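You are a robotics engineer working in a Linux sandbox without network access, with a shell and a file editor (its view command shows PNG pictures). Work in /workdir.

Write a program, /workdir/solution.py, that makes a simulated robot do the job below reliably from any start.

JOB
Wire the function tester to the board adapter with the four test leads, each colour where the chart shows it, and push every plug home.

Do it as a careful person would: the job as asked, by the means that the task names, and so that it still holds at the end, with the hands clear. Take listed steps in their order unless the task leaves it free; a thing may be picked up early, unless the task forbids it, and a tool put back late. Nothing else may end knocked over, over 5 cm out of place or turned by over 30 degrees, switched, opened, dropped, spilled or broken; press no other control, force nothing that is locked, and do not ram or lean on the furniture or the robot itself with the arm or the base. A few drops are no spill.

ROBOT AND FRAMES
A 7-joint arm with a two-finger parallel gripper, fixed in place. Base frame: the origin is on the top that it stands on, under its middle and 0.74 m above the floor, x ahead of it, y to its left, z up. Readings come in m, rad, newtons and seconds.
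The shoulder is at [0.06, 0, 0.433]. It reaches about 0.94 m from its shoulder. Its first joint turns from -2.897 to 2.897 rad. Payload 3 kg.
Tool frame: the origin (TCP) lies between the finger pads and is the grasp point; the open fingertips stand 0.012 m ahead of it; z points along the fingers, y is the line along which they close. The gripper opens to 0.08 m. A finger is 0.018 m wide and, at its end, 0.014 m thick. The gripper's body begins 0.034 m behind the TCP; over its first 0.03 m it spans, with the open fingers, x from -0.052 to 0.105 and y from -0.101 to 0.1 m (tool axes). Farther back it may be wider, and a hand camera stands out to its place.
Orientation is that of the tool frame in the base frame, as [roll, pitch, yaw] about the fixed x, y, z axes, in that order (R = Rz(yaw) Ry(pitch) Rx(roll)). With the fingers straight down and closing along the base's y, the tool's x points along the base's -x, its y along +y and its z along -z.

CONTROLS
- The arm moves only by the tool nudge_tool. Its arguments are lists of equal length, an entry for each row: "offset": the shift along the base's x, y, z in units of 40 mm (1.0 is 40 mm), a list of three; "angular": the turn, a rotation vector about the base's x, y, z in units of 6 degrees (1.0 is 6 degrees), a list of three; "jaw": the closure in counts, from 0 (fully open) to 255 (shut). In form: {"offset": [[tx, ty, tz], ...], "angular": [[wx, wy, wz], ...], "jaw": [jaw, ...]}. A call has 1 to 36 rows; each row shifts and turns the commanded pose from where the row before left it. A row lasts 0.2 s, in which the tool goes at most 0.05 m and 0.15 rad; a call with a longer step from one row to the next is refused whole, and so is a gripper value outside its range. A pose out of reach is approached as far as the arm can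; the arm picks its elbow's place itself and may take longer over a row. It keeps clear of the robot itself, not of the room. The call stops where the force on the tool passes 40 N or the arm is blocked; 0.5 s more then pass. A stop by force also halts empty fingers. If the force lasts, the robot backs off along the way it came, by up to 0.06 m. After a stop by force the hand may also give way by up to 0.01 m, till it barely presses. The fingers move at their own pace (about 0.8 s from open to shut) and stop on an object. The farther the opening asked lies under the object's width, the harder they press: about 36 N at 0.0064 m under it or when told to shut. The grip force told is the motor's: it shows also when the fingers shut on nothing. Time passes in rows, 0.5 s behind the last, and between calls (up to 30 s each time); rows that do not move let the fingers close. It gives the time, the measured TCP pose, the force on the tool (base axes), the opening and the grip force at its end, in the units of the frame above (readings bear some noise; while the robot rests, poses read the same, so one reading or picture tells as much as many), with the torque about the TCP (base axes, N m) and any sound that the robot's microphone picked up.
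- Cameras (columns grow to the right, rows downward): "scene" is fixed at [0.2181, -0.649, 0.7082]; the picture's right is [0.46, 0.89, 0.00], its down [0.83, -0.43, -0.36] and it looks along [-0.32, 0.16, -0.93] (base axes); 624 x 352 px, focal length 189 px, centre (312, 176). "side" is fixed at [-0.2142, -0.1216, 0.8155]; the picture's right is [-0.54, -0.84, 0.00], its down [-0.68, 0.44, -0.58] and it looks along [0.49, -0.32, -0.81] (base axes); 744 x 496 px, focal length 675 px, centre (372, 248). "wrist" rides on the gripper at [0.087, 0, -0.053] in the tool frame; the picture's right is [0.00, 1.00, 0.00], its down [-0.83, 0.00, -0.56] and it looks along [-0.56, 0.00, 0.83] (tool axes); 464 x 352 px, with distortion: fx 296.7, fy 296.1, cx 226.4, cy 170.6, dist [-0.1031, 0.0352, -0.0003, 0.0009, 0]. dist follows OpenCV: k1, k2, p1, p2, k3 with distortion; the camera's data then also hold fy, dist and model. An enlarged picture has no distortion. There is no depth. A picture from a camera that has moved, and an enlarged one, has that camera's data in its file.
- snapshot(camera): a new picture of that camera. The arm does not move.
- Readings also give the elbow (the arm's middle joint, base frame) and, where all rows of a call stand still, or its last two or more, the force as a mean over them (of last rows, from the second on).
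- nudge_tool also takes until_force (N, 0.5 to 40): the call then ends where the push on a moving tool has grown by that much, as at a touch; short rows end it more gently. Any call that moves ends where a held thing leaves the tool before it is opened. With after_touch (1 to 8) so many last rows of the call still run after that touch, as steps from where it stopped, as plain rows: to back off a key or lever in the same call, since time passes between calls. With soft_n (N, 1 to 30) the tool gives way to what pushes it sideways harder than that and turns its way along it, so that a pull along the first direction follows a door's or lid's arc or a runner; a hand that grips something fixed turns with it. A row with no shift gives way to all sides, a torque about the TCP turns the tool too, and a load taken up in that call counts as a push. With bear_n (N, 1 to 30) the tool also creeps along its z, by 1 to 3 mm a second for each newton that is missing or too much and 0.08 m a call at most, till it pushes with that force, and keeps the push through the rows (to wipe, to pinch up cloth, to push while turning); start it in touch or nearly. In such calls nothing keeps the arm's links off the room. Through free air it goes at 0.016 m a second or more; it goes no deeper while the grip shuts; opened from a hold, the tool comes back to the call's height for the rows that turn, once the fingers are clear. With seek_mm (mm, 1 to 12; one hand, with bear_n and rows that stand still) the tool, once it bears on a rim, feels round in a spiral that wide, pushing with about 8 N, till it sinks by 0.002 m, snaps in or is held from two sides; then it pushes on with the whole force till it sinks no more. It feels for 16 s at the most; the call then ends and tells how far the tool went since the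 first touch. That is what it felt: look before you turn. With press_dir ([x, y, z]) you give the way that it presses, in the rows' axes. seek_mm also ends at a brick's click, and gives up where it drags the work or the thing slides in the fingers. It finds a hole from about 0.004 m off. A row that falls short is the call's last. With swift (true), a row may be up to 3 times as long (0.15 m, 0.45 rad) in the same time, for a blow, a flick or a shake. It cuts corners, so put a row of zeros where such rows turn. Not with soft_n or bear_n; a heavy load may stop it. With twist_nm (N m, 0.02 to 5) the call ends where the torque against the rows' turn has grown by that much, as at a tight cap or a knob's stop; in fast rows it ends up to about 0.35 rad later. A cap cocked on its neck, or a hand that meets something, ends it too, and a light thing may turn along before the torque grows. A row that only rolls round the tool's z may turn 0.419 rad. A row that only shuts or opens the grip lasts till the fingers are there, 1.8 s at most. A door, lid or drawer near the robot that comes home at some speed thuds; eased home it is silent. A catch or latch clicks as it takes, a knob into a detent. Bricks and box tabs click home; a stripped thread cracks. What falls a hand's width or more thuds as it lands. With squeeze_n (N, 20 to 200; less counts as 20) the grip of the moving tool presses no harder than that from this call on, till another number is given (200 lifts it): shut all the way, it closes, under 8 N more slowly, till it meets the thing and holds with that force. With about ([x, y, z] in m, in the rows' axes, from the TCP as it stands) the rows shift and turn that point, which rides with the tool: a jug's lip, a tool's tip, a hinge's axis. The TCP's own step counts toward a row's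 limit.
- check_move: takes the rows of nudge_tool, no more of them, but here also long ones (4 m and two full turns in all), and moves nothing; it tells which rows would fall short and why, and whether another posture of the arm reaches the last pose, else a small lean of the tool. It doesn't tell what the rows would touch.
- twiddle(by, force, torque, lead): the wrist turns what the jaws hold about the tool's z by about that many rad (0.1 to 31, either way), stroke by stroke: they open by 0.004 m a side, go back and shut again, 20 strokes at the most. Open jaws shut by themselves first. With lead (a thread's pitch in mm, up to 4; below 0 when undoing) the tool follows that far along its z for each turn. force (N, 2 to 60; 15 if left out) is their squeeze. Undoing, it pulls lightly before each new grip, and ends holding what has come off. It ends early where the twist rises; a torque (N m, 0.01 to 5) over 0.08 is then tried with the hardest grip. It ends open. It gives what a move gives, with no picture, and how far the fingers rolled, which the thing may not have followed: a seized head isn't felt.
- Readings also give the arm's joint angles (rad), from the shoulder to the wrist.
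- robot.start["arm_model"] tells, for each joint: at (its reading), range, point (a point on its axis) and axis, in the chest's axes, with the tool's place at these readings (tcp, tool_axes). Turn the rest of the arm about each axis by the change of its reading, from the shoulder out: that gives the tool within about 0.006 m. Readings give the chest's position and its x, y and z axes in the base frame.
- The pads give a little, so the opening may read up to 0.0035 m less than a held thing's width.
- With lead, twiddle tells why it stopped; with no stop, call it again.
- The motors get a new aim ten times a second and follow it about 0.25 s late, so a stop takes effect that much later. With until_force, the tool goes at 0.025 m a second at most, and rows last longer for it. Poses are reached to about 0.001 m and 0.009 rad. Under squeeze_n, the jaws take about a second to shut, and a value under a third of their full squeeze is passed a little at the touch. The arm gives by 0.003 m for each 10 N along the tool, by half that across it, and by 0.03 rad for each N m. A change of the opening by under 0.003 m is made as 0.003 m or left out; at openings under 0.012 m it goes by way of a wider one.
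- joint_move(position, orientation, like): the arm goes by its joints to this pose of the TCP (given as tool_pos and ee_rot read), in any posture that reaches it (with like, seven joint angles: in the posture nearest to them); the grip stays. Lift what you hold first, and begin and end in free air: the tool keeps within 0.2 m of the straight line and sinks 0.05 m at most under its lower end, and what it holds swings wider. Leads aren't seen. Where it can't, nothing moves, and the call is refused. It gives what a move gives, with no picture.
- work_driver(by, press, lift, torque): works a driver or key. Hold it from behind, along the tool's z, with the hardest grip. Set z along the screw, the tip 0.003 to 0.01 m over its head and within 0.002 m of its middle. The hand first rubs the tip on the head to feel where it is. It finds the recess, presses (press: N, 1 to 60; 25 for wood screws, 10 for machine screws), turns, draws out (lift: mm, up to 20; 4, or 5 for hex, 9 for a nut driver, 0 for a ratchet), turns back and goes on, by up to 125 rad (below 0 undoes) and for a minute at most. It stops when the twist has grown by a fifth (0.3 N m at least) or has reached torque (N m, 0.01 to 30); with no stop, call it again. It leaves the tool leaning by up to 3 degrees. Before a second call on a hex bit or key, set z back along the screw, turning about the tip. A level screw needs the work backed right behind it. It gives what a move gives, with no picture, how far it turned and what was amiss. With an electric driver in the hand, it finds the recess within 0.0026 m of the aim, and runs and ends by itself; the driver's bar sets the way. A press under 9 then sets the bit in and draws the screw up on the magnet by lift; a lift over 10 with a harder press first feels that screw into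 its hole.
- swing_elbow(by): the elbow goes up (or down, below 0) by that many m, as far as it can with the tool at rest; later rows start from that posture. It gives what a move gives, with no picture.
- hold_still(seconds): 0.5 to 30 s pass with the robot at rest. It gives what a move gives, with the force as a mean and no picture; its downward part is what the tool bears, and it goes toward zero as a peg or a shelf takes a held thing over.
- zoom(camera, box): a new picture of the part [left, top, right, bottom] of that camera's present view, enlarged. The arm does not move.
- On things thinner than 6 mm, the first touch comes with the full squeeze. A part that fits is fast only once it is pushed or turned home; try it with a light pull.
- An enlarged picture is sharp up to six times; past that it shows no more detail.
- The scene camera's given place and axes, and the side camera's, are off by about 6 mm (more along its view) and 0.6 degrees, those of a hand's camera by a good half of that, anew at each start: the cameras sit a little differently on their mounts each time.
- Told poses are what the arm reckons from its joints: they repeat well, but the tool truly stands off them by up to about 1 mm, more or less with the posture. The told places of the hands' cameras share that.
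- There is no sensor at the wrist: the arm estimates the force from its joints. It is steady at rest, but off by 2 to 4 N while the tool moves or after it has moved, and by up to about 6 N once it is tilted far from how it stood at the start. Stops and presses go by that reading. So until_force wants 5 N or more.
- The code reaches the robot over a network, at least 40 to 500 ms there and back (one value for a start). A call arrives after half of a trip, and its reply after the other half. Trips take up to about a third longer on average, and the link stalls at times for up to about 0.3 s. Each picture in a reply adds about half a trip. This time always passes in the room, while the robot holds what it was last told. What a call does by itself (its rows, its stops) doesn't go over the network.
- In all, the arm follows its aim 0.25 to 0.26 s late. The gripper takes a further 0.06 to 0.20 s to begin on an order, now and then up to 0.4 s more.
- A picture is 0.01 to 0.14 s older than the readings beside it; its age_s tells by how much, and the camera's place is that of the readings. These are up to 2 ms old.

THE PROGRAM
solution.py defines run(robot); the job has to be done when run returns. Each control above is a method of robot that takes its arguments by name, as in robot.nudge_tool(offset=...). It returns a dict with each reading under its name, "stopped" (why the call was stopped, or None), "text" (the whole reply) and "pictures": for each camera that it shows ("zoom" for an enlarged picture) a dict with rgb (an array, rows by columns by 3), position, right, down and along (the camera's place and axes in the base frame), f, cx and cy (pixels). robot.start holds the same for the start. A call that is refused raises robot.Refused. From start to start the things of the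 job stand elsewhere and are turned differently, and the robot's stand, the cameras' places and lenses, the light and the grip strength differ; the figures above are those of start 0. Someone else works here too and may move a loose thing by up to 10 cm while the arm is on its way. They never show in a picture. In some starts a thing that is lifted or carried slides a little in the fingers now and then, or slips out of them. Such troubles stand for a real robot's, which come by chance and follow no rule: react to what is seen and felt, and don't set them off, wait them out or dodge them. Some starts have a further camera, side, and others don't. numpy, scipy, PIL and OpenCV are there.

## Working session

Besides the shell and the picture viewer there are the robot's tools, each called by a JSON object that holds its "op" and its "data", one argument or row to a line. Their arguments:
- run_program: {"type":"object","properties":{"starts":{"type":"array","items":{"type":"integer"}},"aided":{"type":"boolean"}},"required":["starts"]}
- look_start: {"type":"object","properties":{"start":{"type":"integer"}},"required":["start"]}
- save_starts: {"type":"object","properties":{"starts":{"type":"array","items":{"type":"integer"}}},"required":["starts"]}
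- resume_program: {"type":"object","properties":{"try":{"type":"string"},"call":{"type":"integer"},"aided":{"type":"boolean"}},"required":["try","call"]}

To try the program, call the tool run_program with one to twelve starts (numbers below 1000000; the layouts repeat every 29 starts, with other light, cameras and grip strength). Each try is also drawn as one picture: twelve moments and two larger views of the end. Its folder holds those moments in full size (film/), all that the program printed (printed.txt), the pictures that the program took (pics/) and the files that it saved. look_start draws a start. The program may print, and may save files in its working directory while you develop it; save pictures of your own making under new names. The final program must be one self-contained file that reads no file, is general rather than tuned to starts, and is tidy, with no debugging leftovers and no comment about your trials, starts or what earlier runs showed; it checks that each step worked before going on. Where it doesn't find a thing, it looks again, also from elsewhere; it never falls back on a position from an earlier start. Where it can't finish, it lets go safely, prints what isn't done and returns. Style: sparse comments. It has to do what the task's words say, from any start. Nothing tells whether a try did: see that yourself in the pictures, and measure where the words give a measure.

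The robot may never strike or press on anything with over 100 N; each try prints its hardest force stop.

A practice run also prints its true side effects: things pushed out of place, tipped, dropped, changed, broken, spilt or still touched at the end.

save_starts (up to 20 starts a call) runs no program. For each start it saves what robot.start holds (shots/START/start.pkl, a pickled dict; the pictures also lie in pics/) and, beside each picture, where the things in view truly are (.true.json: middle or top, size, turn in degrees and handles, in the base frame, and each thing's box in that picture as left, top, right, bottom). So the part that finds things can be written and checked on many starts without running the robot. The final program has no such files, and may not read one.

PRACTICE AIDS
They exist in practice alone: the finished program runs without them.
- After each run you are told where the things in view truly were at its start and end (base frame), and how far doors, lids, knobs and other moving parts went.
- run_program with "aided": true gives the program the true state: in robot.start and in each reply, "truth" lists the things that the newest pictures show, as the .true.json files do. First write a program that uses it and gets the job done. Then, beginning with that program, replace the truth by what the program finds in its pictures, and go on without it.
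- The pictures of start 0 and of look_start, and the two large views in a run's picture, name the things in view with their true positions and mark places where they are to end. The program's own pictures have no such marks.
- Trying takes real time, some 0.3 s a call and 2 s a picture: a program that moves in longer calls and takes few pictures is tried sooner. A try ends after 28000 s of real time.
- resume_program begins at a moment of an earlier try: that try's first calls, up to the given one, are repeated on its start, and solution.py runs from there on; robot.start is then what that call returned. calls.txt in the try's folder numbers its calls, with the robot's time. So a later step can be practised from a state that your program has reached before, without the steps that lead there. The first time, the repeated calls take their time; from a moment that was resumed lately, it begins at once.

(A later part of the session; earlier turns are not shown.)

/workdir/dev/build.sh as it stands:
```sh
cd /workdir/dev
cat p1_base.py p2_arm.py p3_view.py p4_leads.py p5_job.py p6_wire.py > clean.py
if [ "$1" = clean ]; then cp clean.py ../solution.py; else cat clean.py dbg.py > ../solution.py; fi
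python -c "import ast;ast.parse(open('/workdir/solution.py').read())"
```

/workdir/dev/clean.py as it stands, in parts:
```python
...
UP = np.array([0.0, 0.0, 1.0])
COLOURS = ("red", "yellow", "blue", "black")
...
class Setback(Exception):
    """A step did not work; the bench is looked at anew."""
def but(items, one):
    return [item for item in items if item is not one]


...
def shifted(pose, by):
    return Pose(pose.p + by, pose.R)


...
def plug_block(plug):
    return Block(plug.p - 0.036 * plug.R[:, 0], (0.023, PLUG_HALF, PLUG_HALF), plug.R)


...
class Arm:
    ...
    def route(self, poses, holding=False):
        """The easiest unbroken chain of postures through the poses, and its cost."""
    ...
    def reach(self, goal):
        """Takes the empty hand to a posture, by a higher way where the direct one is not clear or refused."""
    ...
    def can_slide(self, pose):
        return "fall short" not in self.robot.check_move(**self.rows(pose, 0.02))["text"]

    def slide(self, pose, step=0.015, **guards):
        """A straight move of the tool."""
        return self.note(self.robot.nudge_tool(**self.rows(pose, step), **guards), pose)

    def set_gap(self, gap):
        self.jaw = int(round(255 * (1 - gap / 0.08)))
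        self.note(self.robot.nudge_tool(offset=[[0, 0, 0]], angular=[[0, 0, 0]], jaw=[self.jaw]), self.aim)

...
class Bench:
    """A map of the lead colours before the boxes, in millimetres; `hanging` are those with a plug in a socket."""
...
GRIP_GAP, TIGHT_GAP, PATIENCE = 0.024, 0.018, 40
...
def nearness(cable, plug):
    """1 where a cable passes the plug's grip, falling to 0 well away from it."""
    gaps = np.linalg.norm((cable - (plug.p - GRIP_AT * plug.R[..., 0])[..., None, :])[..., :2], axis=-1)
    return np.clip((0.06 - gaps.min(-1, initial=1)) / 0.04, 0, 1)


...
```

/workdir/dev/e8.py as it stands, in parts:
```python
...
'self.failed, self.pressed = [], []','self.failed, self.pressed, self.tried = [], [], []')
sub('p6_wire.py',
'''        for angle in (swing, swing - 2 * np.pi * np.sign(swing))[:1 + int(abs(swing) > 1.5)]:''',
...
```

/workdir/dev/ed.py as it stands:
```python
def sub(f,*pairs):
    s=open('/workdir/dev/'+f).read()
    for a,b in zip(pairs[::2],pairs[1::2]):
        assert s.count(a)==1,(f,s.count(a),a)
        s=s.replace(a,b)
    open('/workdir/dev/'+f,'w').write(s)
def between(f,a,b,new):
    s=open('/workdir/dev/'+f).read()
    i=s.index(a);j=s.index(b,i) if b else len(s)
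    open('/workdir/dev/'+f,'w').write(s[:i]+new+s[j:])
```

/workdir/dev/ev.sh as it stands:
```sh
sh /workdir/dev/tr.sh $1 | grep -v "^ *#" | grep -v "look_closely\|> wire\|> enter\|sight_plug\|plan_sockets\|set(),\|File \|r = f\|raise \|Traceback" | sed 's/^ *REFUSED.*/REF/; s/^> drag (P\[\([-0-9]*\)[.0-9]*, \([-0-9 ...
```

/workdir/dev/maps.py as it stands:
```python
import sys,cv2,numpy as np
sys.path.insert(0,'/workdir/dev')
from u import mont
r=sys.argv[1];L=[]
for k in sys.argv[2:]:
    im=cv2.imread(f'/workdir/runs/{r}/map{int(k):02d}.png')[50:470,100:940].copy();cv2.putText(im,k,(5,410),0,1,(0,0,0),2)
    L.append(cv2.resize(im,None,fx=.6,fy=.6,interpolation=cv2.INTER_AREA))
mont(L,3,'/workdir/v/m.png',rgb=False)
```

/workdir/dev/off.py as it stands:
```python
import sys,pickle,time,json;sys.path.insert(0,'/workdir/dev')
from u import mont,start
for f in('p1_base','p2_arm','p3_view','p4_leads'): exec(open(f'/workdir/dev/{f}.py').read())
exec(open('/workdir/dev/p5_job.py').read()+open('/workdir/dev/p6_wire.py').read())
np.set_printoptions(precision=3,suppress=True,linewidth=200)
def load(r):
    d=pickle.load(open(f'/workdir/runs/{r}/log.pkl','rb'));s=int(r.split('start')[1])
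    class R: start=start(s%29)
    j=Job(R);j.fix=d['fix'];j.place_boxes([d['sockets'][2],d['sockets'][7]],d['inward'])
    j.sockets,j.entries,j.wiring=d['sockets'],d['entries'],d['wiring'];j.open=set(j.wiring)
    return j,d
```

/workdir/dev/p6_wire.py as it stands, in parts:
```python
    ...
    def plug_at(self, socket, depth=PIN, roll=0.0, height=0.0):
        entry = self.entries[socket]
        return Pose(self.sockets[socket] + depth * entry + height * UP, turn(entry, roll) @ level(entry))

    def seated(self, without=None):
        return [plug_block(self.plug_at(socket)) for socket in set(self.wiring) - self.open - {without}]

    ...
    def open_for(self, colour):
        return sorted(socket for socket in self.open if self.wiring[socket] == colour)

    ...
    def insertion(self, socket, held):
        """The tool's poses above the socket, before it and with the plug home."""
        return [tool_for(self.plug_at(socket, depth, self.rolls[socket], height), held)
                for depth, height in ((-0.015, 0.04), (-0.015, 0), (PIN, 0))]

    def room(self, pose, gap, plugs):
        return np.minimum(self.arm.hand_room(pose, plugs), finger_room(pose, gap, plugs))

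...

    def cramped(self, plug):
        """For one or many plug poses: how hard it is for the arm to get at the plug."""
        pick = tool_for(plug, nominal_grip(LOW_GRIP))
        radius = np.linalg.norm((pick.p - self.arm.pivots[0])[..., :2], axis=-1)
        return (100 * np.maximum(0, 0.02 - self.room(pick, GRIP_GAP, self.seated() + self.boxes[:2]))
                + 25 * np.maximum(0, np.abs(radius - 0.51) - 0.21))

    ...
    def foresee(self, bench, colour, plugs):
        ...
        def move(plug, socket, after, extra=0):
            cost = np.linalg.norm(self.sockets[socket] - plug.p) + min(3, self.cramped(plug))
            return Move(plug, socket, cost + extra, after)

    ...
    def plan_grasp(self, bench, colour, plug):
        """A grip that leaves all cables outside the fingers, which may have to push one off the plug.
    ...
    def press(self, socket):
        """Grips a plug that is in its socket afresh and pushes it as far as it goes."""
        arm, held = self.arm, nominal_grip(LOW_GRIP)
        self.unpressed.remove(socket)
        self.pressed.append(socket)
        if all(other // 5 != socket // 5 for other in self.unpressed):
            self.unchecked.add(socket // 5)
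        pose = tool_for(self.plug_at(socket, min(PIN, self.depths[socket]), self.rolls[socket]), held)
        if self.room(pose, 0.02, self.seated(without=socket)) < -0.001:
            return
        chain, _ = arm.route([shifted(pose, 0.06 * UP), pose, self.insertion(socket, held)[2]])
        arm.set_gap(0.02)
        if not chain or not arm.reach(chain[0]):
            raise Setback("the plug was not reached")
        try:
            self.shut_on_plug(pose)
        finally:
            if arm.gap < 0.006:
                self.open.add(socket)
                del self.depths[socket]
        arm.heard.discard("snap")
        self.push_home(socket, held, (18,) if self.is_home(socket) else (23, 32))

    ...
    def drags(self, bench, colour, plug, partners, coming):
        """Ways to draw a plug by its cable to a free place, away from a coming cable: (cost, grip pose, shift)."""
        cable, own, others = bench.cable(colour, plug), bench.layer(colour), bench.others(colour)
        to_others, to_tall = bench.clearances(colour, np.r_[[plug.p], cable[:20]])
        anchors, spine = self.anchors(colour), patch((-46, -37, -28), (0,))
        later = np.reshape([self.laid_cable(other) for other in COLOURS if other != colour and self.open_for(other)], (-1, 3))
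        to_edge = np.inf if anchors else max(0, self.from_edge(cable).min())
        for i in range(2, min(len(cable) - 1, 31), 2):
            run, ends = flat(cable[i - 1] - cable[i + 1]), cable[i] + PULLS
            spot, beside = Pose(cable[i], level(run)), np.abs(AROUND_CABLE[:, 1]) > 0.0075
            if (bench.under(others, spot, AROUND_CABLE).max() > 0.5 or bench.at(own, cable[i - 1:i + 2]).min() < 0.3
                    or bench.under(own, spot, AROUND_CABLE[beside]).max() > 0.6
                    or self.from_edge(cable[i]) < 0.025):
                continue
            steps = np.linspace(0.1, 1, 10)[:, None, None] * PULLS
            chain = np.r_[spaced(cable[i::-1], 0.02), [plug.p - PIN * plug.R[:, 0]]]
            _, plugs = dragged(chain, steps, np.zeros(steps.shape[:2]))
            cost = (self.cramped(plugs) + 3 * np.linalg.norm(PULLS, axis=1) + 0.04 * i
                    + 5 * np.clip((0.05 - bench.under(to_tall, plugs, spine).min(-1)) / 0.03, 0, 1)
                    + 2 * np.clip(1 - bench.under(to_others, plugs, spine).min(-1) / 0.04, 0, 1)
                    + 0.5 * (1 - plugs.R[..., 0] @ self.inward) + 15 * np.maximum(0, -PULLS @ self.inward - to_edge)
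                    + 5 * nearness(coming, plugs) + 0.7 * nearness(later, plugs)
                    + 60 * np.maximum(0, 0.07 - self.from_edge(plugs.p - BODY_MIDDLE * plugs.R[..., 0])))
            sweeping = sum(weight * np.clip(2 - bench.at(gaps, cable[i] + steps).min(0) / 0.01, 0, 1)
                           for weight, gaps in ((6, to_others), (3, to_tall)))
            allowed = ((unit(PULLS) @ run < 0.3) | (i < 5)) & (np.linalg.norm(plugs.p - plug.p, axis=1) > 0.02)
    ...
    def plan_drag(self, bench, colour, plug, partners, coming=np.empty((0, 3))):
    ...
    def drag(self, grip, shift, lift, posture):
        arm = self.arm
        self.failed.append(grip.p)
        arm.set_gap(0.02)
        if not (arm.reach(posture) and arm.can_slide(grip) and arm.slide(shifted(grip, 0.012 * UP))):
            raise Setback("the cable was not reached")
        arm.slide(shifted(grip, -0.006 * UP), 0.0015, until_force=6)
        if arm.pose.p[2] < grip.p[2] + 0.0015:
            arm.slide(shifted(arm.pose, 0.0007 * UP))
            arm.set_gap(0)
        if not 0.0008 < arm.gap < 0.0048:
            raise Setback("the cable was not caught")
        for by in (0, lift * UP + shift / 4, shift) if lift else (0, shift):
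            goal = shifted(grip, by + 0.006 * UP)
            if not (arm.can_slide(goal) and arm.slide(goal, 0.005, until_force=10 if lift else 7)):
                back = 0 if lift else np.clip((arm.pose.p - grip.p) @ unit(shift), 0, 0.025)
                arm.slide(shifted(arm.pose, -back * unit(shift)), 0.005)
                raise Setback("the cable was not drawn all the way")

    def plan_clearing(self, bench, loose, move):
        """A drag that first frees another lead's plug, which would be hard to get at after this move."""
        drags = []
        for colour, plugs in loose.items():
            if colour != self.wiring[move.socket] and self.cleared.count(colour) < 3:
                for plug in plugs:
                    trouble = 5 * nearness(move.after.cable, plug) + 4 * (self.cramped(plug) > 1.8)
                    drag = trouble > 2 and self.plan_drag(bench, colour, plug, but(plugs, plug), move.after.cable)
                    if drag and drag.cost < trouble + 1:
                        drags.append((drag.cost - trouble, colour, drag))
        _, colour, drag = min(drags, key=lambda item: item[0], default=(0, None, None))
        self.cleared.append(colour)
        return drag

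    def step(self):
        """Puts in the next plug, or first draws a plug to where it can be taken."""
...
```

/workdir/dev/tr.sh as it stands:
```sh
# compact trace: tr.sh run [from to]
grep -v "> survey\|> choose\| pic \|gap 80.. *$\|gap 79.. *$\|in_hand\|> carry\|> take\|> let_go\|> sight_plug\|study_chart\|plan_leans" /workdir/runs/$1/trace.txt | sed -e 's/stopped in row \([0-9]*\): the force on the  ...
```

```bash
cd /workdir/dev && python - <<'E'
from ed import *
sub('p6_wire.py',
"""        chain, _ = arm.route([shifted(pose, 0.06 * UP), pose, self.insertion(socket, held)[2]])
        arm.set_gap(0.02)
        if not chain or not arm.reach(chain[0]):
""","""        routes = (arm.route([shifted(pose, 0.06 * UP), pose, self.insertion(socket, held)[2]]) for _ in range(5))
        arm.set_gap(0.02)
        if not any(chain and arm.reach(chain[0]) for chain, _ in routes):
""",
"""        if not (arm.reach(posture) and arm.can_slide(grip) and arm.slide(shifted(grip, 0.012 * UP))):
            raise Setback("the cable was not reached")
        arm.slide(shifted(grip, -0.006 * UP), 0.0015, until_force=6)
""","""        if not (arm.reach(posture) and arm.can_slide(grip) and arm.slide(shifted(grip, 0.015 * UP))):
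            raise Setback("the cable was not reached")
        if arm.slide(shifted(grip, 0.002 * UP), 0.003, until_force=8):
            arm.slide(shifted(grip, -0.005 * UP), 0.0006, until_force=6)
""",
'''    def cramped(self, plug):
        """For one or many plug poses: how hard it is for the arm to get at the plug."""
''','''    def cramped(self, plug, seated):
        """For one or many plug poses: how hard it is for the arm to get at the plug."""
''',
"self.room(pick, GRIP_GAP, self.seated() + self.boxes[:2]))","self.room(pick, GRIP_GAP, seated + self.boxes[:2]))",
"min(3, self.cramped(plug))","min(3, self.cramped(plug, self.seated()))",
"cost = (self.cramped(plugs) + 3 *","cost = (self.cramped(plugs, seats) + 3 *",
"""        to_edge = np.inf""","""        seats = [plug_block(self.plug_at(socket)) for socket in set(self.wiring) - set(self.open_for(colour))]
        to_edge = np.inf""",
"""                    trouble = 5 * nearness(move.after.cable, plug) + 4 * (self.cramped(plug) > 1.8)
                    drag = trouble > 2 and""","""                    trouble = 5 * nearness(move.after.cable, plug) + 4 * (self.cramped(plug, self.seated()) > 1.8)
                    drag = trouble > 3.2 and""",
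"drag.cost < trouble + 1:","drag.cost < trouble:")
E
(python t14.py 019_start5 1 2 3 5 7 9 > a.txt &  python t14.py 019_start11 1 2 3 5 6 8 10 > b.txt; wait); cat a.txt b.txt | cut -c1-170;  python t14.py 018_start14 1 2 3
```

```text
map 1 {0, 1, 3, 4, 5, 6, 8, 9}
  yellow [0.114, -0.088] ->3 cost 13.42 grasp [0.0, 0.024, 0.0, 0.0, 0.0] CLEAR ['black'] 1.3 at [-0.284, -0.222] by [0.129, -0.053] 6s
map 2 {0, 1, 3, 4, 5, 6, 8, 9}
  red [-0.059, -0.123] ->0 cost 10.12 grasp [0.0, 0.024, 0.0, 0.0, 0.0] CLEAR ['black'] 2.3 at [-0.3, -0.167] by [0.046, 0.019] 3s
map 3 {0, 1, 3, 4, 5, 6, 8, 9}
  red [-0.059, -0.123] ->0 cost 10.04 grasp [0.0, 0.024, 0.0, 0.0, 0.0] CLEAR ['black'] 2.6 at [-0.261, -0.15] by [-0.019, -0.046] 3s
map 5 {1, 3, 4, 5, 6, 8, 9}
  yellow [0.112, -0.09] ->3 cost 11.32 grasp [0.0, 0.024, 0.0, 0.0, 0.0] CLEAR ['black'] 3.8 at [-0.285, -0.233] by [-0.071, -0.071] 2s
map 7 {1, 4, 5, 6, 8, 9}
  red [0.044, -0.163] ->6 cost 10.28 grasp [0.0, 0.024, 0.0, -0.03, 0.0] CLEAR ['black'] 3.6 at [-0.286, -0.235] by [-0.071, -0.071] 2s
map 9 {1, 4, 5, 8, 9}
  yellow [0.199, -0.173] ->5 cost 9.41 grasp [0.0, 0.024, 0.0, 0.0, 0.0] CLEAR ['black'] 2.5 at [-0.279, -0.216] by [0.099, -0.099] 3s
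map 1 {0, 1, 3, 4, 5, 6, 8, 9}
  yellow [0.091, -0.193] ->5 cost 9.89 grasp [0.0, 0.018, 0.0, -0.03, 2.5] CLEAR ['red'] 2.6 at [0.015, -0.131] by [0.092, 0.038] 3s drag 2.2 at [0.155, -0.312] by [0.1, 
  blue [-0.037, -0.039] ->4 cost 9.89 grasp [0.0, 0.024, 0.0, 0.0, 0.0] CLEAR [None] None 0s
map 2 {0, 1, 3, 4, 5, 6, 8, 9}
  red [0.143, -0.097] ->6 cost 6.63 grasp [0.0, 0.024, 0.0, 0.0, 0.0] CLEAR ['yellow'] 1.5 at [0.148, -0.296] by [0.1, -0.0] 1s
map 3 {0, 1, 3, 4, 5, 6, 8, 9}
  blue [-0.039, -0.039] ->4 cost 8.06 grasp [0.0, 0.024, 0.0, 0.0, 0.0] CLEAR [None] None 0s
map 5 {0, 1, 3, 4, 5, 6, 8, 9}
  blue [-0.039, -0.039] ->9 cost 7.10 grasp [0.0, 0.024, 0.0, 0.0, 0.0] CLEAR ['red'] 0.6 at [0.166, -0.152] by [-0.0, -0.14] 2s
map 6 {0, 1, 3, 4, 5, 6, 8, 9}
  blue [-0.037, -0.039] ->9 cost 4.08 grasp [0.0, 0.024, 0.0, 0.0, 0.0] CLEAR ['black'] 3.1 at [-0.069, -0.231] by [-0.019, -0.046] 1s
map 8 {0, 1, 3, 4, 5, 6, 8}
  blue [-0.158, -0.057] ->4 cost 6.47 grasp [0.0, 0.024, 0.0, 0.0, 0.0] CLEAR ['black'] 1.3 at [-0.051, -0.267] by [-0.14, 0.0] 2s
map 10 {0, 1, 3, 5, 6, 8}
  black [-0.12, -0.165] ->8 cost 4.81 grasp [0.0, 0.024, 0.0, 0.0, 0.0] CLEAR ['red'] 1.0 at [0.087, -0.169] by [-0.035, 0.035] 1s
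map 1 {0, 1, 3, 4, 5, 6, 8, 9}
  blue [-0.06, -0.078] ->4 cost 18.26 grasp [0.0, 0.024, 0.0, 0.0, 0.0] CLEAR ['yellow'] 1.9 at [0.277, -0.167] by [-0.054, -0.129] 9s
map 2 {0, 1, 3, 5, 6, 8, 9}
  yellow [0.254, -0.022] ->3 cost 17.23 grasp None drag 3.6 at [0.201, -0.086] by [-0.0, -0.1]
  blue [-0.166, -0.11] ->9 cost 18.61 grasp [0.0, 0.024, 0.0, 0.0, 0.0] CLEAR ['yellow'] 4.4 at [0.201, -0.086] by [0.076, -0.185] 11s
map 3 {0, 1, 3, 5, 6, 8}
  black [-0.243, -0.033] ->1 cost 18.60 grasp [0.0, 0.024, 0.0, 0.0, 0.0] CLEAR ['yellow'] 2.0 at [0.278, -0.165] by [-0.054, -0.129] 10s
```

```bash
cd /workdir/dev && python - <<'E'
from ed import *
between('p6_wire.py',"    def plan_clearing(","    def step(",'''    def plan_clearing(self, bench, loose, move):
        """A drag that first frees another lead's plug, which would be hard to get at after this move."""
        drags, bare = [], Bench(self.origin, self.inward, set())
        for colour in COLOURS:
            for plug in loose[colour] * (colour != self.wiring[move.socket] and self.cleared.count(colour) < 3):
                trouble = 5 * nearness(move.after.cable, plug)
                if self.cramped(plug, self.seated()) > 1 and not self.plan_grasp(bare, colour, plug):
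                    trouble += 5
                drag = trouble > 3.2 and self.plan_drag(bench, colour, plug, but(loose[colour], plug), move.after.cable)
                if drag and drag.cost < trouble:
                    drags.append((drag.cost - trouble, colour, drag))
        _, colour, drag = min(drags, key=lambda item: item[0], default=(0, None, None))
        self.cleared.append(colour)
        return drag

''')
E
(python t14.py 019_start5 1 2 3 5 7 9 > a.txt &  python t14.py 018_start14 1 2 3 > b.txt; wait); cat a.txt b.txt | cut -c1-170; sh build.sh
```

```text
map 1 {0, 1, 3, 4, 5, 6, 8, 9}
  yellow [0.114, -0.088] ->3 cost 13.42 grasp [0.0, 0.024, 0.0, 0.0, 0.0] CLEAR ['red'] 2.3 at [-0.086, -0.197] by [-0.019, -0.046] 2s
map 2 {0, 1, 3, 4, 5, 6, 8, 9}
  red [-0.059, -0.123] ->0 cost 10.12 grasp [0.0, 0.024, 0.0, 0.0, 0.0] CLEAR [None] None 0s
map 3 {0, 1, 3, 4, 5, 6, 8, 9}
  red [-0.059, -0.123] ->0 cost 10.04 grasp [0.0, 0.024, 0.0, 0.0, 0.0] CLEAR [None] None 0s
map 5 {1, 3, 4, 5, 6, 8, 9}
  yellow [0.112, -0.09] ->3 cost 11.32 grasp [0.0, 0.024, 0.0, 0.0, 0.0] CLEAR [None] None 0s
map 7 {1, 4, 5, 6, 8, 9}
  red [0.044, -0.163] ->6 cost 10.28 grasp [0.0, 0.024, 0.0, -0.03, 0.0] CLEAR [None] None 0s
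map 9 {1, 4, 5, 8, 9}
  yellow [0.199, -0.173] ->5 cost 9.41 grasp [0.0, 0.024, 0.0, 0.0, 0.0] CLEAR [None] None 0s
map 1 {0, 1, 3, 4, 5, 6, 8, 9}
  blue [-0.06, -0.078] ->4 cost 18.26 grasp [0.0, 0.024, 0.0, 0.0, 0.0] CLEAR ['yellow'] 1.9 at [0.277, -0.167] by [-0.054, -0.129] 7s
map 2 {0, 1, 3, 5, 6, 8, 9}
  yellow [0.254, -0.022] ->3 cost 17.23 grasp None drag 3.6 at [0.201, -0.086] by [-0.0, -0.1]
  blue [-0.166, -0.11] ->9 cost 18.61 grasp [0.0, 0.024, 0.0, 0.0, 0.0] CLEAR ['yellow'] 4.4 at [0.201, -0.086] by [0.076, -0.185] 10s
map 3 {0, 1, 3, 5, 6, 8}
  black [-0.243, -0.033] ->1 cost 18.60 grasp [0.0, 0.024, 0.0, 0.0, 0.0] CLEAR ['yellow'] 2.0 at [0.278, -0.165] by [-0.054, -0.129] 7s
```

{"op": "run_program", "data": {
  "starts": [21,22,24,25,27,28,1,2,10,43]
}}

```text
start 21: the program ran to its end; ended at 920 s after 656 calls; force stops 0; side effects: none; picture: runs/020_start21/film.png
truly, at the start (base frame, m): red test lead middle [0.105, -0.433, 0.005]; red test plug middle [0.236, -0.36, 0.007], turned -84.0 degrees; red test plug middle [0.252, -0.476, 0.007], turned -85.0 degrees; black test lead middle [0.193, -0.414, 0.004]; black test plug middle [0.182, -0.265, 0.007], turned -16.0 degrees; black test plug middle [0.287, -0.297, 0.007], turned -18.0 degrees; yellow test lead middle [0.283, -0.665, 0.002]; yellow test plug middle [0.326, -0.521, 0.007], turned -38.0 degrees; yellow test plug middle [0.413, -0.588, 0.007], turned -38.0 degrees; blue test lead middle [0.161, -0.45, 0.005]; blue test plug middle [0.206, -0.307, 0.007], turned -41.0 degrees; blue test plug middle [0.294, -0.379, 0.007], turned -39.0 degrees
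truly, at the end (base frame, m): red test lead middle [0.269, -0.342, 0.031]; red test plug middle [0.441, -0.4, 0.036], turned 135.0 degrees; red test plug middle [0.223, -0.181, 0.036], turned 136.0 degrees; black test lead middle [0.302, -0.415, 0.017]; black test plug middle [0.296, -0.342, 0.009], turned -60.0 degrees; black test plug middle [0.498, -0.456, 0.036], turned -45.0 degrees; yellow test lead middle [0.281, -0.383, 0.033]; yellow test plug middle [0.413, -0.372, 0.036], turned -45.0 degrees; yellow test plug middle [0.307, -0.266, 0.036], turned -45.0 degrees; blue test lead middle [0.339, -0.42, 0.032]; blue test plug middle [0.526, -0.484, 0.036], turned -46.0 degrees; blue test plug middle [0.336, -0.294, 0.036], turned 58.0 degrees; wiring chart middle [0.534, -0.151, 0.133], turned -45.0 degrees
Trying again: no plug can be taken or drawn free.
Traceback (most recent call last):
  File "solution.py", line 1446, in g
    r = f(self, *a, **k)
  File "solution.py", line 1378, in wire
    raise GiveUp("no more headway was made")
<run_path>.GiveUp: no more headway was made

Stopping: no more headway was made.
Not done: black in 0V.
END open {1} time 919.5 calls 656 setbacks 16 drags 2

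start 22: the program ran to its end; ended at 974 s after 710 calls; force stops 0; side effects: none; picture: runs/020_start22/film.png
truly, at the start (base frame, m): red test lead middle [0.194, -0.42, 0.005]; red test plug middle [0.291, -0.31, 0.007], turned -66.0 degrees; red test plug middle [0.353, -0.417, 0.007], turned -70.0 degrees; black test lead middle [0.051, -0.288, 0.003]; black test plug middle [0.1, -0.146, 0.007], turned -41.0 degrees; black test plug middle [0.184, -0.217, 0.007], turned -41.0 degrees; yellow test lead middle [0.37, -0.653, 0.003]; yellow test plug middle [0.478, -0.548, 0.007], turned -67.0 degrees; yellow test plug middle [0.52, -0.649, 0.007], turned -67.0 degrees; blue test lead middle [0.197, -0.449, 0.003]; blue test plug middle [0.227, -0.302, 0.007], turned -32.0 degrees; blue test plug middle [0.318, -0.362, 0.007], turned -34.0 degrees
truly, at the end (base frame, m): red test lead middle [0.275, -0.367, 0.018]; red test plug middle [0.223, -0.181, 0.036], turned -44.0 degrees; red test plug middle [0.441, -0.4, 0.036], turned -45.0 degrees; black test lead middle [0.321, -0.415, 0.018]; black test plug middle [0.25, -0.211, 0.036], turned -43.0 degrees; black test plug middle [0.498, -0.457, 0.036], turned -44.0 degrees; yellow test lead middle [0.267, -0.419, 0.016]; yellow test plug middle [0.307, -0.266, 0.036], turned -45.0 degrees; yellow test plug middle [0.413, -0.372, 0.036], turned -45.0 degrees; blue test lead middle [0.34, -0.452, 0.014]; blue test plug middle [0.24, -0.258, 0.013], turned 7.0 degrees; blue test plug middle [0.527, -0.485, 0.036], turned -44.0 degrees; wiring chart middle [0.547, -0.16, 0.133], turned -45.0 degrees
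Trying again: the hand was stopped on its way.
Trying again: no plug can be taken or drawn free.
Trying again: the cable was not drawn all the way.
Traceback (most recent call last):
  File "solution.py", line 1446, in g
    r = f(self, *a, **k)
  File "solution.py", line 1378, in wire
    raise GiveUp("no more headway was made")
<run_path>.GiveUp: no more headway was made

Stopping: no more headway was made.
Not done: blue in MES.
END open {4} time 973.3 calls 710 setbacks 17 drags 2

start 24: the program ran to its end; ended at 782 s after 492 calls; force stops 0; side effects: none; picture: runs/020_start24/film.png
truly, at the start (base frame, m): red test lead middle [0.203, -0.446, 0.004]; red test plug middle [0.281, -0.302, 0.007], turned -52.0 degrees; red test plug middle [0.333, -0.407, 0.007], turned -40.0 degrees; black test lead middle [0.087, -0.34, 0.003]; black test plug middle [0.054, -0.193, 0.007], turned -8.0 degrees; black test plug middle [0.163, -0.209, 0.007], turned -8.0 degrees; yellow test lead middle [0.237, -0.638, 0.002]; yellow test plug middle [0.312, -0.508, 0.007], turned -51.0 degrees; yellow test plug middle [0.381, -0.593, 0.007], turned -51.0 degrees; blue test lead middle [0.17, -0.469, 0.003]; blue test plug middle [0.183, -0.32, 0.007], turned -29.0 degrees; blue test plug middle [0.275, -0.364, 0.007], turned -25.0 degrees; wiring chart middle [0.547, -0.16, 0.133], turned -45.0 degrees
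truly, at the end (base frame, m): red test lead middle [0.261, -0.375, 0.015]; red test plug middle [0.222, -0.181, 0.036], turned -45.0 degrees; red test plug middle [0.441, -0.4, 0.036], turned -45.0 degrees; black test lead middle [0.295, -0.401, 0.02]; black test plug middle [0.251, -0.209, 0.036], turned -45.0 degrees; black test plug middle [0.498, -0.456, 0.036], turned -45.0 degrees; yellow test lead middle [0.287, -0.418, 0.022]; yellow test plug middle [0.413, -0.372, 0.036], turned -45.0 degrees; yellow test plug middle [0.307, -0.266, 0.036], turned -45.0 degrees; blue test lead middle [0.337, -0.464, 0.021]; blue test plug middle [0.526, -0.485, 0.036], turned -45.0 degrees; blue test plug middle [0.335, -0.294, 0.036], turned 135.0 degrees; wiring chart middle [0.547, -0.16, 0.133], turned -45.0 degrees
Done: all plugs are home.
END open set() time 781.1 calls 492 setbacks 1 drags 2

start 25: the program ran to its end; ended at 898 s after 578 calls; force stops 0; side effects: none; picture: runs/020_start25/film.png
truly, at the start (base frame, m): red test lead middle [0.132, -0.484, 0.003]; red test plug middle [0.22, -0.367, 0.007], turned -59.0 degrees; red test plug middle [0.284, -0.457, 0.007], turned -60.0 degrees; black test lead middle [0.129, -0.369, 0.005]; black test plug middle [0.173, -0.243, 0.007], turned -26.0 degrees; black test plug middle [0.271, -0.292, 0.007], turned -29.0 degrees; yellow test lead middle [0.339, -0.654, 0.003]; yellow test plug middle [0.463, -0.57, 0.007], turned -77.0 degrees; yellow test plug middle [0.487, -0.677, 0.007], turned -77.0 degrees; blue test lead middle [0.181, -0.384, 0.003]; blue test plug middle [0.236, -0.244, 0.007], turned -43.0 degrees; blue test plug middle [0.317, -0.319, 0.007], turned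 -43.0 degrees
truly, at the end (base frame, m): red test lead middle [0.262, -0.378, 0.014]; red test plug middle [0.222, -0.181, 0.036], turned -45.0 degrees; red test plug middle [0.442, -0.4, 0.036], turned -45.0 degrees; black test lead middle [0.296, -0.4, 0.017]; black test plug middle [0.251, -0.209, 0.036], turned -45.0 degrees; black test plug middle [0.498, -0.456, 0.036], turned -45.0 degrees; yellow test lead middle [0.253, -0.401, 0.015]; yellow test plug middle [0.307, -0.266, 0.036], turned -45.0 degrees; yellow test plug middle [0.413, -0.372, 0.036], turned -45.0 degrees; blue test lead middle [0.356, -0.421, 0.025]; blue test plug middle [0.526, -0.485, 0.036], turned -45.0 degrees; blue test plug middle [0.335, -0.294, 0.036], turned -45.0 degrees; wiring chart middle [0.508, -0.123, 0.133], turned -45.0 degrees
Trying again: the fingers did not close on the plug alone.
Trying again: the cable was not drawn all the way.
Done: all plugs are home.
END open set() time 897.1 calls 578 setbacks 5 drags 2

start 27: the program ran to its end; ended at 355 s after 208 calls; force stops 0; side effects: none; picture: runs/020_start27/film.png
truly, at the start (base frame, m): red test lead middle [0.358, -0.495, 0.004]; red test plug middle [0.214, -0.479, 0.007], turned 57.0 degrees; red test plug middle [0.251, -0.389, 0.009], turned 68.0 degrees; black test lead middle [0.234, -0.708, 0.003]; black test plug middle [0.084, -0.699, 0.007], turned 65.0 degrees; black test plug middle [0.13, -0.599, 0.007], turned 65.0 degrees; yellow test lead middle [0.342, -0.182, 0.003]; yellow test plug middle [0.268, -0.312, 0.007], turned 129.0 degrees; yellow test plug middle [0.199, -0.226, 0.007], turned 129.0 degrees; blue test lead middle [0.264, -0.46, 0.003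]; blue test plug middle [0.115, -0.496, 0.007], turned 82.0 degrees; blue test plug middle [0.136, -0.388, 0.007], turned 85.0 degrees
truly, at the end (base frame, m): red test lead middle [0.389, -0.538, 0.001]; red test plug middle [0.267, -0.623, 0.007], turned 79.0 degrees; red test plug middle [0.26, -0.387, 0.007], turned 55.0 degrees; black test lead middle [0.234, -0.708, 0.003]; black test plug middle [0.084, -0.699, 0.007], turned 65.0 degrees; black test plug middle [0.13, -0.599, 0.007], turned 65.0 degrees; yellow test lead middle [0.334, -0.127, 0.003]; yellow test plug middle [0.268, -0.213, 0.007], turned 120.0 degrees; yellow test plug middle [0.199, -0.226, 0.007], turned 129.0 degrees; blue test lead middle [0.216, -0.336, 0.015]; blue test plug middle [0.141, -0.524, 0.007], turned 131.0 degrees; blue test plug middle [0.071, -0.185, 0.036], turned 90.0 degrees; wiring chart middle [-0.165, -0.411, 0.133], turned 90.0 degrees
Trying again: no plug can be taken or drawn free.
Trying again: the plugs could not be looked at.
Traceback (most recent call last):
  File "solution.py", line 1446, in g
    r = f(self, *a, **k)
  File "solution.py", line 1378, in wire
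    raise GiveUp("no more headway was made")
<run_path>.GiveUp: no more headway was made

Stopping: no more headway was made.
Not done: red in 24V, black in 0V, yellow in SIG, blue in MES, yellow in A, red in B, black in D.
END open {0, 1, 3, 4, 5, 6, 8} time 355.1 calls 208 setbacks 42 drags 3

start 28: the program ran to its end; ended at 909 s after 511 calls; force stops 0; side effects: none; picture: runs/020_start28/film.png
truly, at the start (base frame, m): red test lead middle [0.199, -0.503, 0.003]; red test plug middle [0.246, -0.358, 0.007], turned -44.0 degrees; red test plug middle [0.332, -0.434, 0.007], turned -42.0 degrees; black test lead middle [0.093, -0.325, 0.003]; black test plug middle [0.097, -0.175, 0.007], turned -23.0 degrees; black test plug middle [0.197, -0.217, 0.007], turned -27.0 degrees; yellow test lead middle [0.253, -0.677, 0.0]; yellow test plug middle [0.324, -0.544, 0.007], turned -49.0 degrees; yellow test plug middle [0.395, -0.628, 0.007], turned -49.0 degrees; blue test lead middle [0.194, -0.434, 0.004]; blue test plug middle [0.261, -0.276, 0.007], turned -33.0 degrees; blue test plug middle [0.304, -0.379, 0.007], turned -34.0 degrees; wiring chart middle [0.547, -0.16, 0.133], turned -45.0 degrees
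truly, at the end (base frame, m): red test lead middle [0.253, -0.374, 0.014]; red test plug middle [0.222, -0.181, 0.036], turned -45.0 degrees; red test plug middle [0.442, -0.4, 0.036], turned -45.0 degrees; black test lead middle [0.305, -0.412, 0.018]; black test plug middle [0.251, -0.209, 0.036], turned -45.0 degrees; black test plug middle [0.498, -0.456, 0.036], turned -45.0 degrees; yellow test lead middle [0.274, -0.423, 0.015]; yellow test plug middle [0.307, -0.266, 0.036], turned -45.0 degrees; yellow test plug middle [0.413, -0.372, 0.036], turned -45.0 degrees; blue test lead middle [0.329, -0.444, 0.016]; blue test plug middle [0.336, -0.294, 0.036], turned -45.0 degrees; blue test plug middle [0.526, -0.485, 0.036], turned -45.0 degrees; wiring chart middle [0.547, -0.16, 0.133], turned -45.0 degrees
Done: all plugs are home.
END open set() time 907.9 calls 511 setbacks 1 drags 2

start 1: the program ran to its end; ended at 872 s after 565 calls; force stops 0; side effects: none; picture: runs/020_start1/film.png
truly, at the start (base frame, m): red test lead middle [0.179, -0.523, 0.003]; red test plug middle [0.217, -0.378, 0.007], turned -36.0 degrees; red test plug middle [0.306, -0.443, 0.007], turned -36.0 degrees; black test lead middle [0.034, -0.241, 0.003]; black test plug middle [0.153, -0.148, 0.007], turned -73.0 degrees; black test plug middle [0.184, -0.253, 0.007], turned -73.0 degrees; yellow test lead middle [0.36, -0.615, 0.003]; yellow test plug middle [0.493, -0.547, 0.007], turned -84.0 degrees; yellow test plug middle [0.504, -0.656, 0.007], turned -84.0 degrees; blue test lead middle [0.095, -0.38, 0.003]; blue test plug middle [0.138, -0.236, 0.007], turned -38.0 degrees; blue test plug middle [0.224, -0.303, 0.007], turned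 -38.0 degrees
truly, at the end (base frame, m): red test lead middle [0.251, -0.374, 0.019]; red test plug middle [0.222, -0.181, 0.036], turned -45.0 degrees; red test plug middle [0.442, -0.4, 0.036], turned -45.0 degrees; black test lead middle [0.302, -0.405, 0.024]; black test plug middle [0.498, -0.457, 0.036], turned -45.0 degrees; black test plug middle [0.251, -0.209, 0.036], turned -45.0 degrees; yellow test lead middle [0.268, -0.419, 0.014]; yellow test plug middle [0.307, -0.266, 0.036], turned -45.0 degrees; yellow test plug middle [0.413, -0.372, 0.036], turned -45.0 degrees; blue test lead middle [0.355, -0.445, 0.024]; blue test plug middle [0.336, -0.294, 0.036], turned 135.0 degrees; blue test plug middle [0.526, -0.485, 0.036], turned 135.0 degrees; wiring chart middle [0.581, -0.216, 0.133], turned -45.0 degrees
Done: all plugs are home.
END open set() time 871.4 calls 565 setbacks 1 drags 4

start 2: the program ran to its end; ended at 859 s after 598 calls; force stops 0; side effects: none; picture: runs/020_start2/film.png
truly, at the start (base frame, m): red test lead middle [0.614, -0.242, 0.003]; red test plug middle [0.535, -0.096, 0.007], turned 17.0 degrees; red test plug middle [0.636, -0.116, 0.007], turned 19.0 degrees; black test lead middle [0.266, -0.194, 0.003]; black test plug middle [0.206, -0.056, 0.007], turned 2.0 degrees; black test plug middle [0.316, -0.053, 0.007], turned 2.0 degrees; yellow test lead middle [0.739, -0.124, 0.003]; yellow test plug middle [0.754, 0.026, 0.007], turned -26.0 degrees; yellow test plug middle [0.851, -0.025, 0.007], turned -28.0 degrees; blue test lead middle [0.475, -0.177, 0.003]; blue test plug middle [0.377, -0.063, 0.007], turned 19.0 degrees; blue test plug middle [0.481, -0.027, 0.007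], turned 19.0 degrees
truly, at the end (base frame, m): red test lead middle [0.456, -0.081, 0.017]; red test plug middle [0.285, 0.029, 0.036], turned 0.0 degrees; red test plug middle [0.595, 0.029, 0.036], turned 0.0 degrees; black test lead middle [0.499, -0.075, 0.021]; black test plug middle [0.675, 0.029, 0.036], turned 0.0 degrees; black test plug middle [0.325, 0.029, 0.036], turned 1.0 degrees; yellow test lead middle [0.513, -0.1, 0.018]; yellow test plug middle [0.405, 0.029, 0.036], turned 0.0 degrees; yellow test plug middle [0.555, 0.029, 0.036], turned 0.0 degrees; blue test lead middle [0.555, -0.086, 0.019]; blue test plug middle [0.445, 0.029, 0.036], turned 0.0 degrees; blue test plug middle [0.715, 0.029, 0.036], turned 0.0 degrees; wiring chart middle [0.495, 0.267, 0.133], turned 1.0 degrees
Done: all plugs are home.
END open set() time 858.8 calls 598 setbacks 1 drags 6

start 10: the program ran to its end; ended at 663 s after 487 calls; force stops 0; side effects: none; picture: runs/020_start10/film.png
truly, at the start (base frame, m): red test lead middle [0.151, -0.521, 0.003]; red test plug middle [0.237, -0.397, 0.007], turned -57.0 degrees; red test plug middle [0.297, -0.49, 0.007], turned -60.0 degrees; black test lead middle [0.087, -0.307, 0.003]; black test plug middle [0.107, -0.157, 0.007], turned -29.0 degrees; black test plug middle [0.203, -0.21, 0.007], turned -29.0 degrees; yellow test lead middle [0.325, -0.657, 0.003]; yellow test plug middle [0.428, -0.548, 0.007], turned -64.0 degrees; yellow test plug middle [0.475, -0.647, 0.007], turned -64.0 degrees; blue test lead middle [0.21, -0.497, 0.004]; blue test plug middle [0.22, -0.347, 0.007], turned -25.0 degrees; blue test plug middle [0.319, -0.394, 0.007], turned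 -25.0 degrees; wiring chart middle [0.576, -0.194, 0.133], turned -46.0 degrees
truly, at the end (base frame, m): red test lead middle [0.267, -0.379, 0.015]; red test plug middle [0.222, -0.181, 0.036], turned -45.0 degrees; red test plug middle [0.442, -0.4, 0.036], turned -45.0 degrees; black test lead middle [0.3, -0.403, 0.021]; black test plug middle [0.498, -0.456, 0.036], turned -45.0 degrees; black test plug middle [0.251, -0.209, 0.036], turned -45.0 degrees; yellow test lead middle [0.262, -0.415, 0.02]; yellow test plug middle [0.307, -0.266, 0.036], turned -45.0 degrees; yellow test plug middle [0.413, -0.372, 0.036], turned -45.0 degrees; blue test lead middle [0.335, -0.446, 0.016]; blue test plug middle [0.336, -0.294, 0.036], turned -45.0 degrees; blue test plug middle [0.526, -0.485, 0.036], turned -45.0 degrees; wiring chart middle [0.576, -0.194, 0.133], turned -46.0 degrees
Done: all plugs are home.
END open set() time 663.3 calls 487 setbacks 1 drags 1

start 43: the program ran to its end; ended at 798 s after 529 calls; force stops 0; side effects: none; picture: runs/020_start43/film.png
truly, at the start (base frame, m): red test lead middle [0.306, -0.263, 0.003]; red test plug middle [0.18, -0.345, 0.007], turned 102.0 degrees; red test plug middle [0.158, -0.238, 0.007], turned 101.0 degrees; black test lead middle [0.264, -0.613, 0.003]; black test plug middle [0.167, -0.728, 0.007], turned 118.0 degrees; black test plug middle [0.115, -0.631, 0.007], turned 118.0 degrees; yellow test lead middle [0.244, -0.208, 0.004]; yellow test plug middle [0.1, -0.167, 0.007], turned 53.0 degrees; yellow test plug middle [0.167, -0.079, 0.007], turned 52.0 degrees; blue test lead middle [0.311, -0.466, 0.003]; blue test plug middle [0.193, -0.559, 0.007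], turned 107.0 degrees; blue test plug middle [0.161, -0.454, 0.007], turned 107.0 degrees; wiring chart middle [-0.169, -0.395, 0.133], turned 89.0 degrees
truly, at the end (base frame, m): red test lead middle [0.172, -0.435, 0.014]; red test plug middle [0.071, -0.615, 0.036], turned 90.0 degrees; red test plug middle [0.071, -0.305, 0.036], turned 90.0 degrees; black test lead middle [0.163, -0.402, 0.021]; black test plug middle [0.071, -0.225, 0.036], turned 90.0 degrees; black test plug middle [0.071, -0.575, 0.036], turned 90.0 degrees; yellow test lead middle [0.178, -0.404, 0.021]; yellow test plug middle [0.071, -0.495, 0.036], turned 90.0 degrees; yellow test plug middle [0.071, -0.345, 0.036], turned 90.0 degrees; blue test lead middle [0.187, -0.33, 0.016]; blue test plug middle [0.071, -0.455, 0.036], turned 90.0 degrees; blue test plug middle [0.071, -0.185, 0.036], turned 90.0 degrees; wiring chart middle [-0.169, -0.395, 0.133], turned 89.0 degrees
Done: all plugs are home.
END open set() time 798.2 calls 529 setbacks 1 drags 3
```

```bash
cd /workdir; for s in 21 22 25; do echo "== $s"; sh dev/ev.sh 020_start$s 130 | sed 's/depths.*//' | paste -sd'|' | cut -c1-900; done; sh dev/ev.sh 020_start27 160 | head -8; sh dev/tr.sh 020_start27 | grep -A22 "MAP 4" | cut -c1-230;  python dev/maps.py 020_start21 1 2 3 4 5 6 7 8 9 10 11 12
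```

```text
== 21
| 1 con5 344,-500 0 | 2 con9 227,-284 0 | 3 con8 300,-270 0 | 4 con6 242,-418 0 h20.3 0.024,0,0.04,0 | 5 con3 442,-570 0 | 6 con4 328,-331 0 | 7 drag 245,-522 by 0.077,-0.185 0 CLEARING red | 8 drag 292,-540 by -0.069,-0.029 0 | 9 con0 408,-601 0 h20.3 0.024,0,0.04,0 | 10 | 11 | 12 | 13 | 14 | 15 | 16 | 17 | 18 | 19 | 20 | 21 | 22 | 23 <run_path>.GiveUp: no more headway was made 
== 22
| 1 REF+ con8 203,-193 0 | 2 con1 150,-232 0 | 3 con0 315,-298 0 | 4 con6 378,-407 0 h20.3 0.024,0,0.04,0 | 5 drag 289,-403 by 0.03,0.0 0 CLEARING blue | 6 con3 503,-534 0 | 7 con9 360,-334 0 | 8 con5 490,-619 0 | 9 con4 238,-211 0 h22.6 0.018,0,0,5.5 ! the hand was stopped on its way | 10 | 11 drag 375,-478 by 0.141,-0.141 0 ! the cable was not drawn all the way | 12 | 13 | 14 | 15 | 16 | 17 | 18 | 19 | 20 | 21 | 22 | 23 
== 25
| 1 con6 309,-443 0 | 2 con8 288,-266 0 | 3 con9 256,-219 0 | 4 con1 186,-321 0.2 h20.3 0.024,0,0.04,0 | 5 con3 493,-560 0 | 6 con4 412,-387 0 h22.6 0.018,0,0,2.5 ! the fingers did not close on the plug alone | 7 con5 477,-662 0 | 8 drag 253,-519 by 0.092,-0.038 0 | 9 con0 276,-378 0 h20.3 0.024,0,0.04,0 | 10 drag 300,-410 by -0.046,0.019 0 ! the cable was not drawn all the way | 11 con4 434,-453 0 h22.6 0.018,0,0,5.5 ! the fingers did not close on the plug alone | 12 con4 451,-457 0 h22.6 0.018,0,0,5.5 ! the fingers did not close on the plug alone | 13 con4 458,-456 0 h22.6 0.018,0,0,5.5 

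 1 drag 308,-279 by 0.0,0.1 0 CLEARING yellow 
 2 drag 342,-551 by -0.0,-0.14 0 CLEARING red 
 3 drag 283,-614 by 0.053,-0.053 0 CLEARING red 
 4 con9 117,-377 0 h20.3 0.024,0,-0.03,0 
 5 missingmissingmissingmissingmissingmissingmissing ! the plugs could not be looked at ! the plugs could not be looked at ! the plugs could not be looked at ! 
 MAP 4 
> look_closely 
 < look_closely P[117.7, -377.0]
> connect (9,(P[117.7, -377.0],0,P[-32.5, 0.0, 20.3],0.024,0,-0.03,0),[-1.958, 0.576, 0.563, 2.443, -1.073, 0.651, -3.227])
 #143 t235 [ 95.6 -389. 159.9] F [-1. -1.1 1.3] gap 24.2 
 < sight_plug (P[116.4, -379.4],0.9518)
 #148 t244 [ 151.6 -391.1 41.1] F [-0.1 0.2 1.6] gap 24.2 
 #149 t246 {'uf': 8} [ 152. -390.3 16.2] F [-0.6 -1. 1.8] gap 24.2 
 #150 t247 [ 152. -390.2 16.2] F [-0.6 -1.2 1.8] gap 12.1 
 #151 t248 [ 180.4 -399.2 24.4] F [-1.1 -0.1 0.9] gap 12.1 
 #152 t250 [ 180.4 -399.1 81. ] F [-0.9 0.3 -0.8] gap 12.1 
 < sight_plug (P[136.5, -284.4, 58.4],0.8973)
 > enter 
 #162 t261 {'uf': 10} [ 108.7 -188.7 45.4] F [-0.1 1.1 2.1] gap 12.1 
 #163 t262 {'uf': 8} [ 99. -189. 45.3] F [0.3 1.7 2.1] gap 12.1 
 #164 t265 {'uf': 7} [ 91. -188.9 45.5] F [ 0.4 0.4 -0.4] gap 12.1 STOP9 
 #165 t266 [ 93.6 -188.6 45.2] F [-1.3 0.1 0.6] gap 12.1 
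 #166 t270 {'seek_mm': 5} [ 78. -189.2 45.6] F [1.6 0.3 1. ] gap 12.1 stopped in row 5: it sank and bears again, or is held from two sides; ['the tool went since the first touch: [-0.0128, -0.0003, 0.0]', 'hear
 #167 t271 [ 78. -189.2 45.5] F [0. 0.1 1.1] gap 20.3 
 #168 t273 [ 95.6 -216. 101.7] F [-0.6 0.8 1. ] gap 20.3 
 MAP 5 missingmissingmissingmissingmissingmissingmissing
> review 
 ! the plugs could not be looked at [-2.676 0.733 1.014 2.779 -1.21 1.004 -3.641]
```

View /workdir/v/m.png

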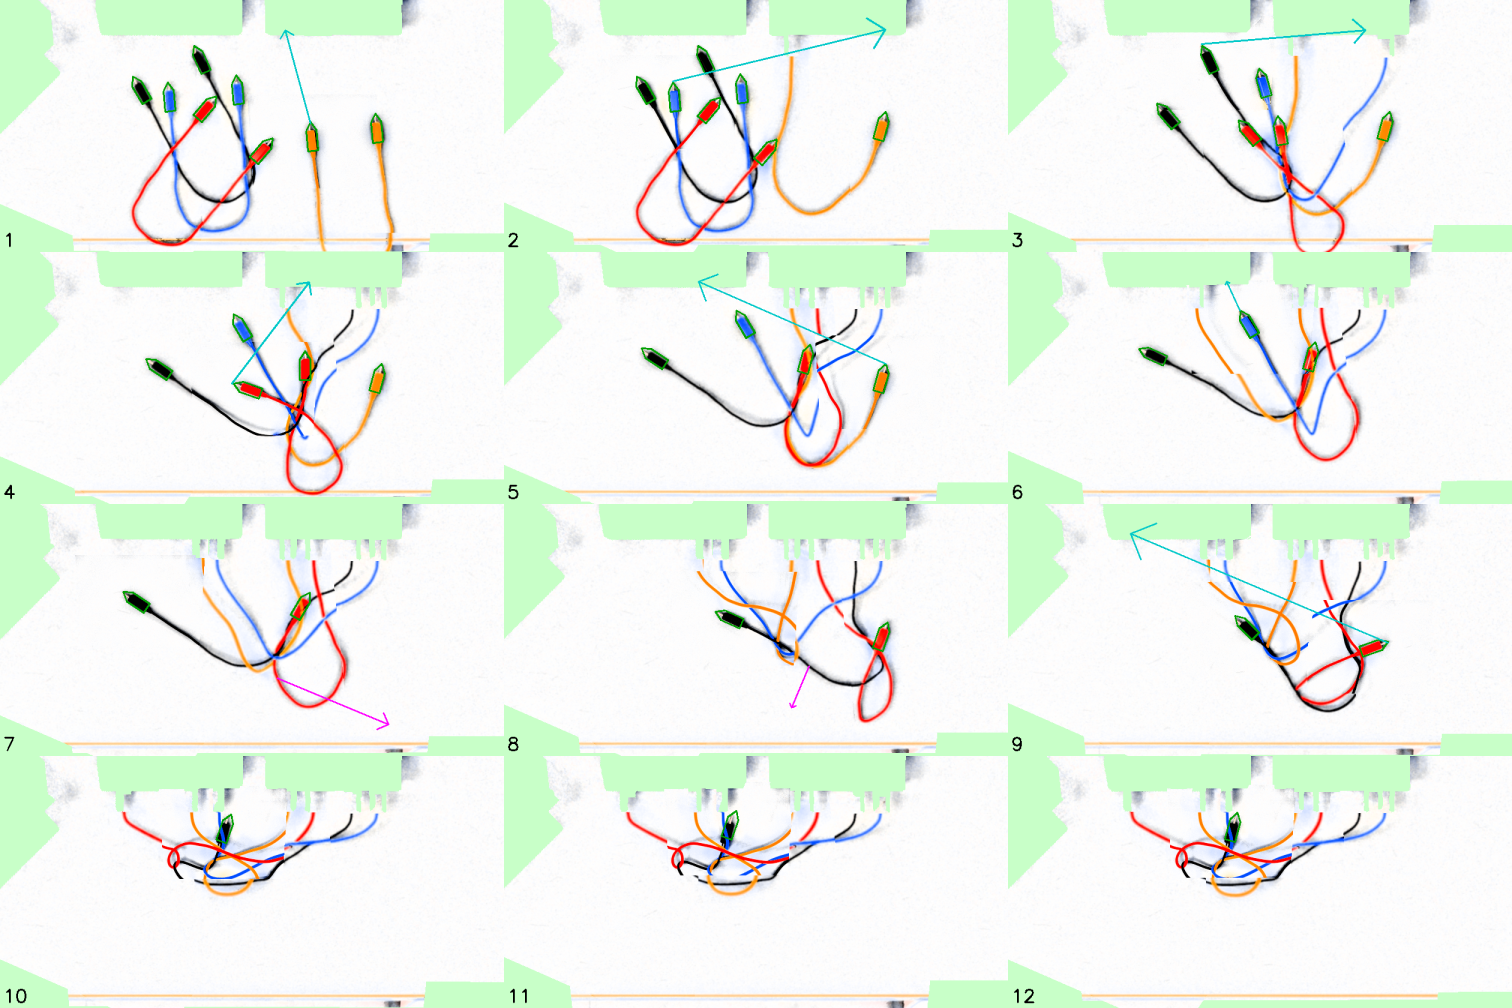

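```bash
cd /workdir && python dev/maps.py 020_start22 1 3 4 5 7 8 9 10 12; cp v/m.png v/a.png; python dev/maps.py 020_start25 1 6 11;  python -c "
import cv2,numpy as np
cv2.imwrite('/workdir/v/m.png',np.vstack([cv2.imread('/workdir/v/a.png'),cv2.imread('/workdir/v/m.png')]))"; sh dev/tr.sh 020_start22 | grep -B9 -A5 "stopped on its way" | cut -c1-200
```

```text
 < look_closely P[238.6, -211.3]
> connect (4,(P[238.6, -211.3],0,P[-31.7, 0.0, 22.6],0.018,0,0,5.5),[-1.116, 0.363, 0.158, 2.773, 0.706, 0.267, -2.977])
 #396 t582 [ 266.4 -208.4 159.3] F [-0.7 -0.6 1.1] gap 18.2 
 < sight_plug (P[239.2, -211.4],0.9681)
 #402 t590 [ 229.2 -247.1 44.4] F [-0.1 -1.4 1.5] gap 18.2 
 #403 t592 {'uf': 8} [ 228.9 -247.2 19. ] F [-0.7 -2.4 1.5] gap 18.2 
 #404 t593 [ 229. -247. 18.5] F [-2.1 -3.3 2.1] gap 12.2 
 #405 t594 [ 228.8 -247.4 26.1] F [-2.4 -2.9 -2. ] gap 12.2 
 #406 t596 [ 230. -245.2 80.7] F [-0.7 -0.4 -8.9] gap 12.5 
 ! the hand was stopped on its way [-0.984 0.459 0.112 2.698 0.911 0.108 -2.927]
 #408 t598 [ 241.1 -271.5 77.4] F [-3.2 9.6 -7.3] gap 12.5 
 #410 t602 {'uf': 8} [ 229.7 -248.8 63.7] F [-0.1 -2.8 0.6] gap 12.2 STOP8 
 #411 t604 [ 229.7 -248.8 63.8] F [-0.3 -1.8 -1. ] gap 20.2 
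 #412 t605 [ 226.1 -260. 106.9] F [-0.6 -1.3 -2.2] gap 20.2 
 MAP 10 
```

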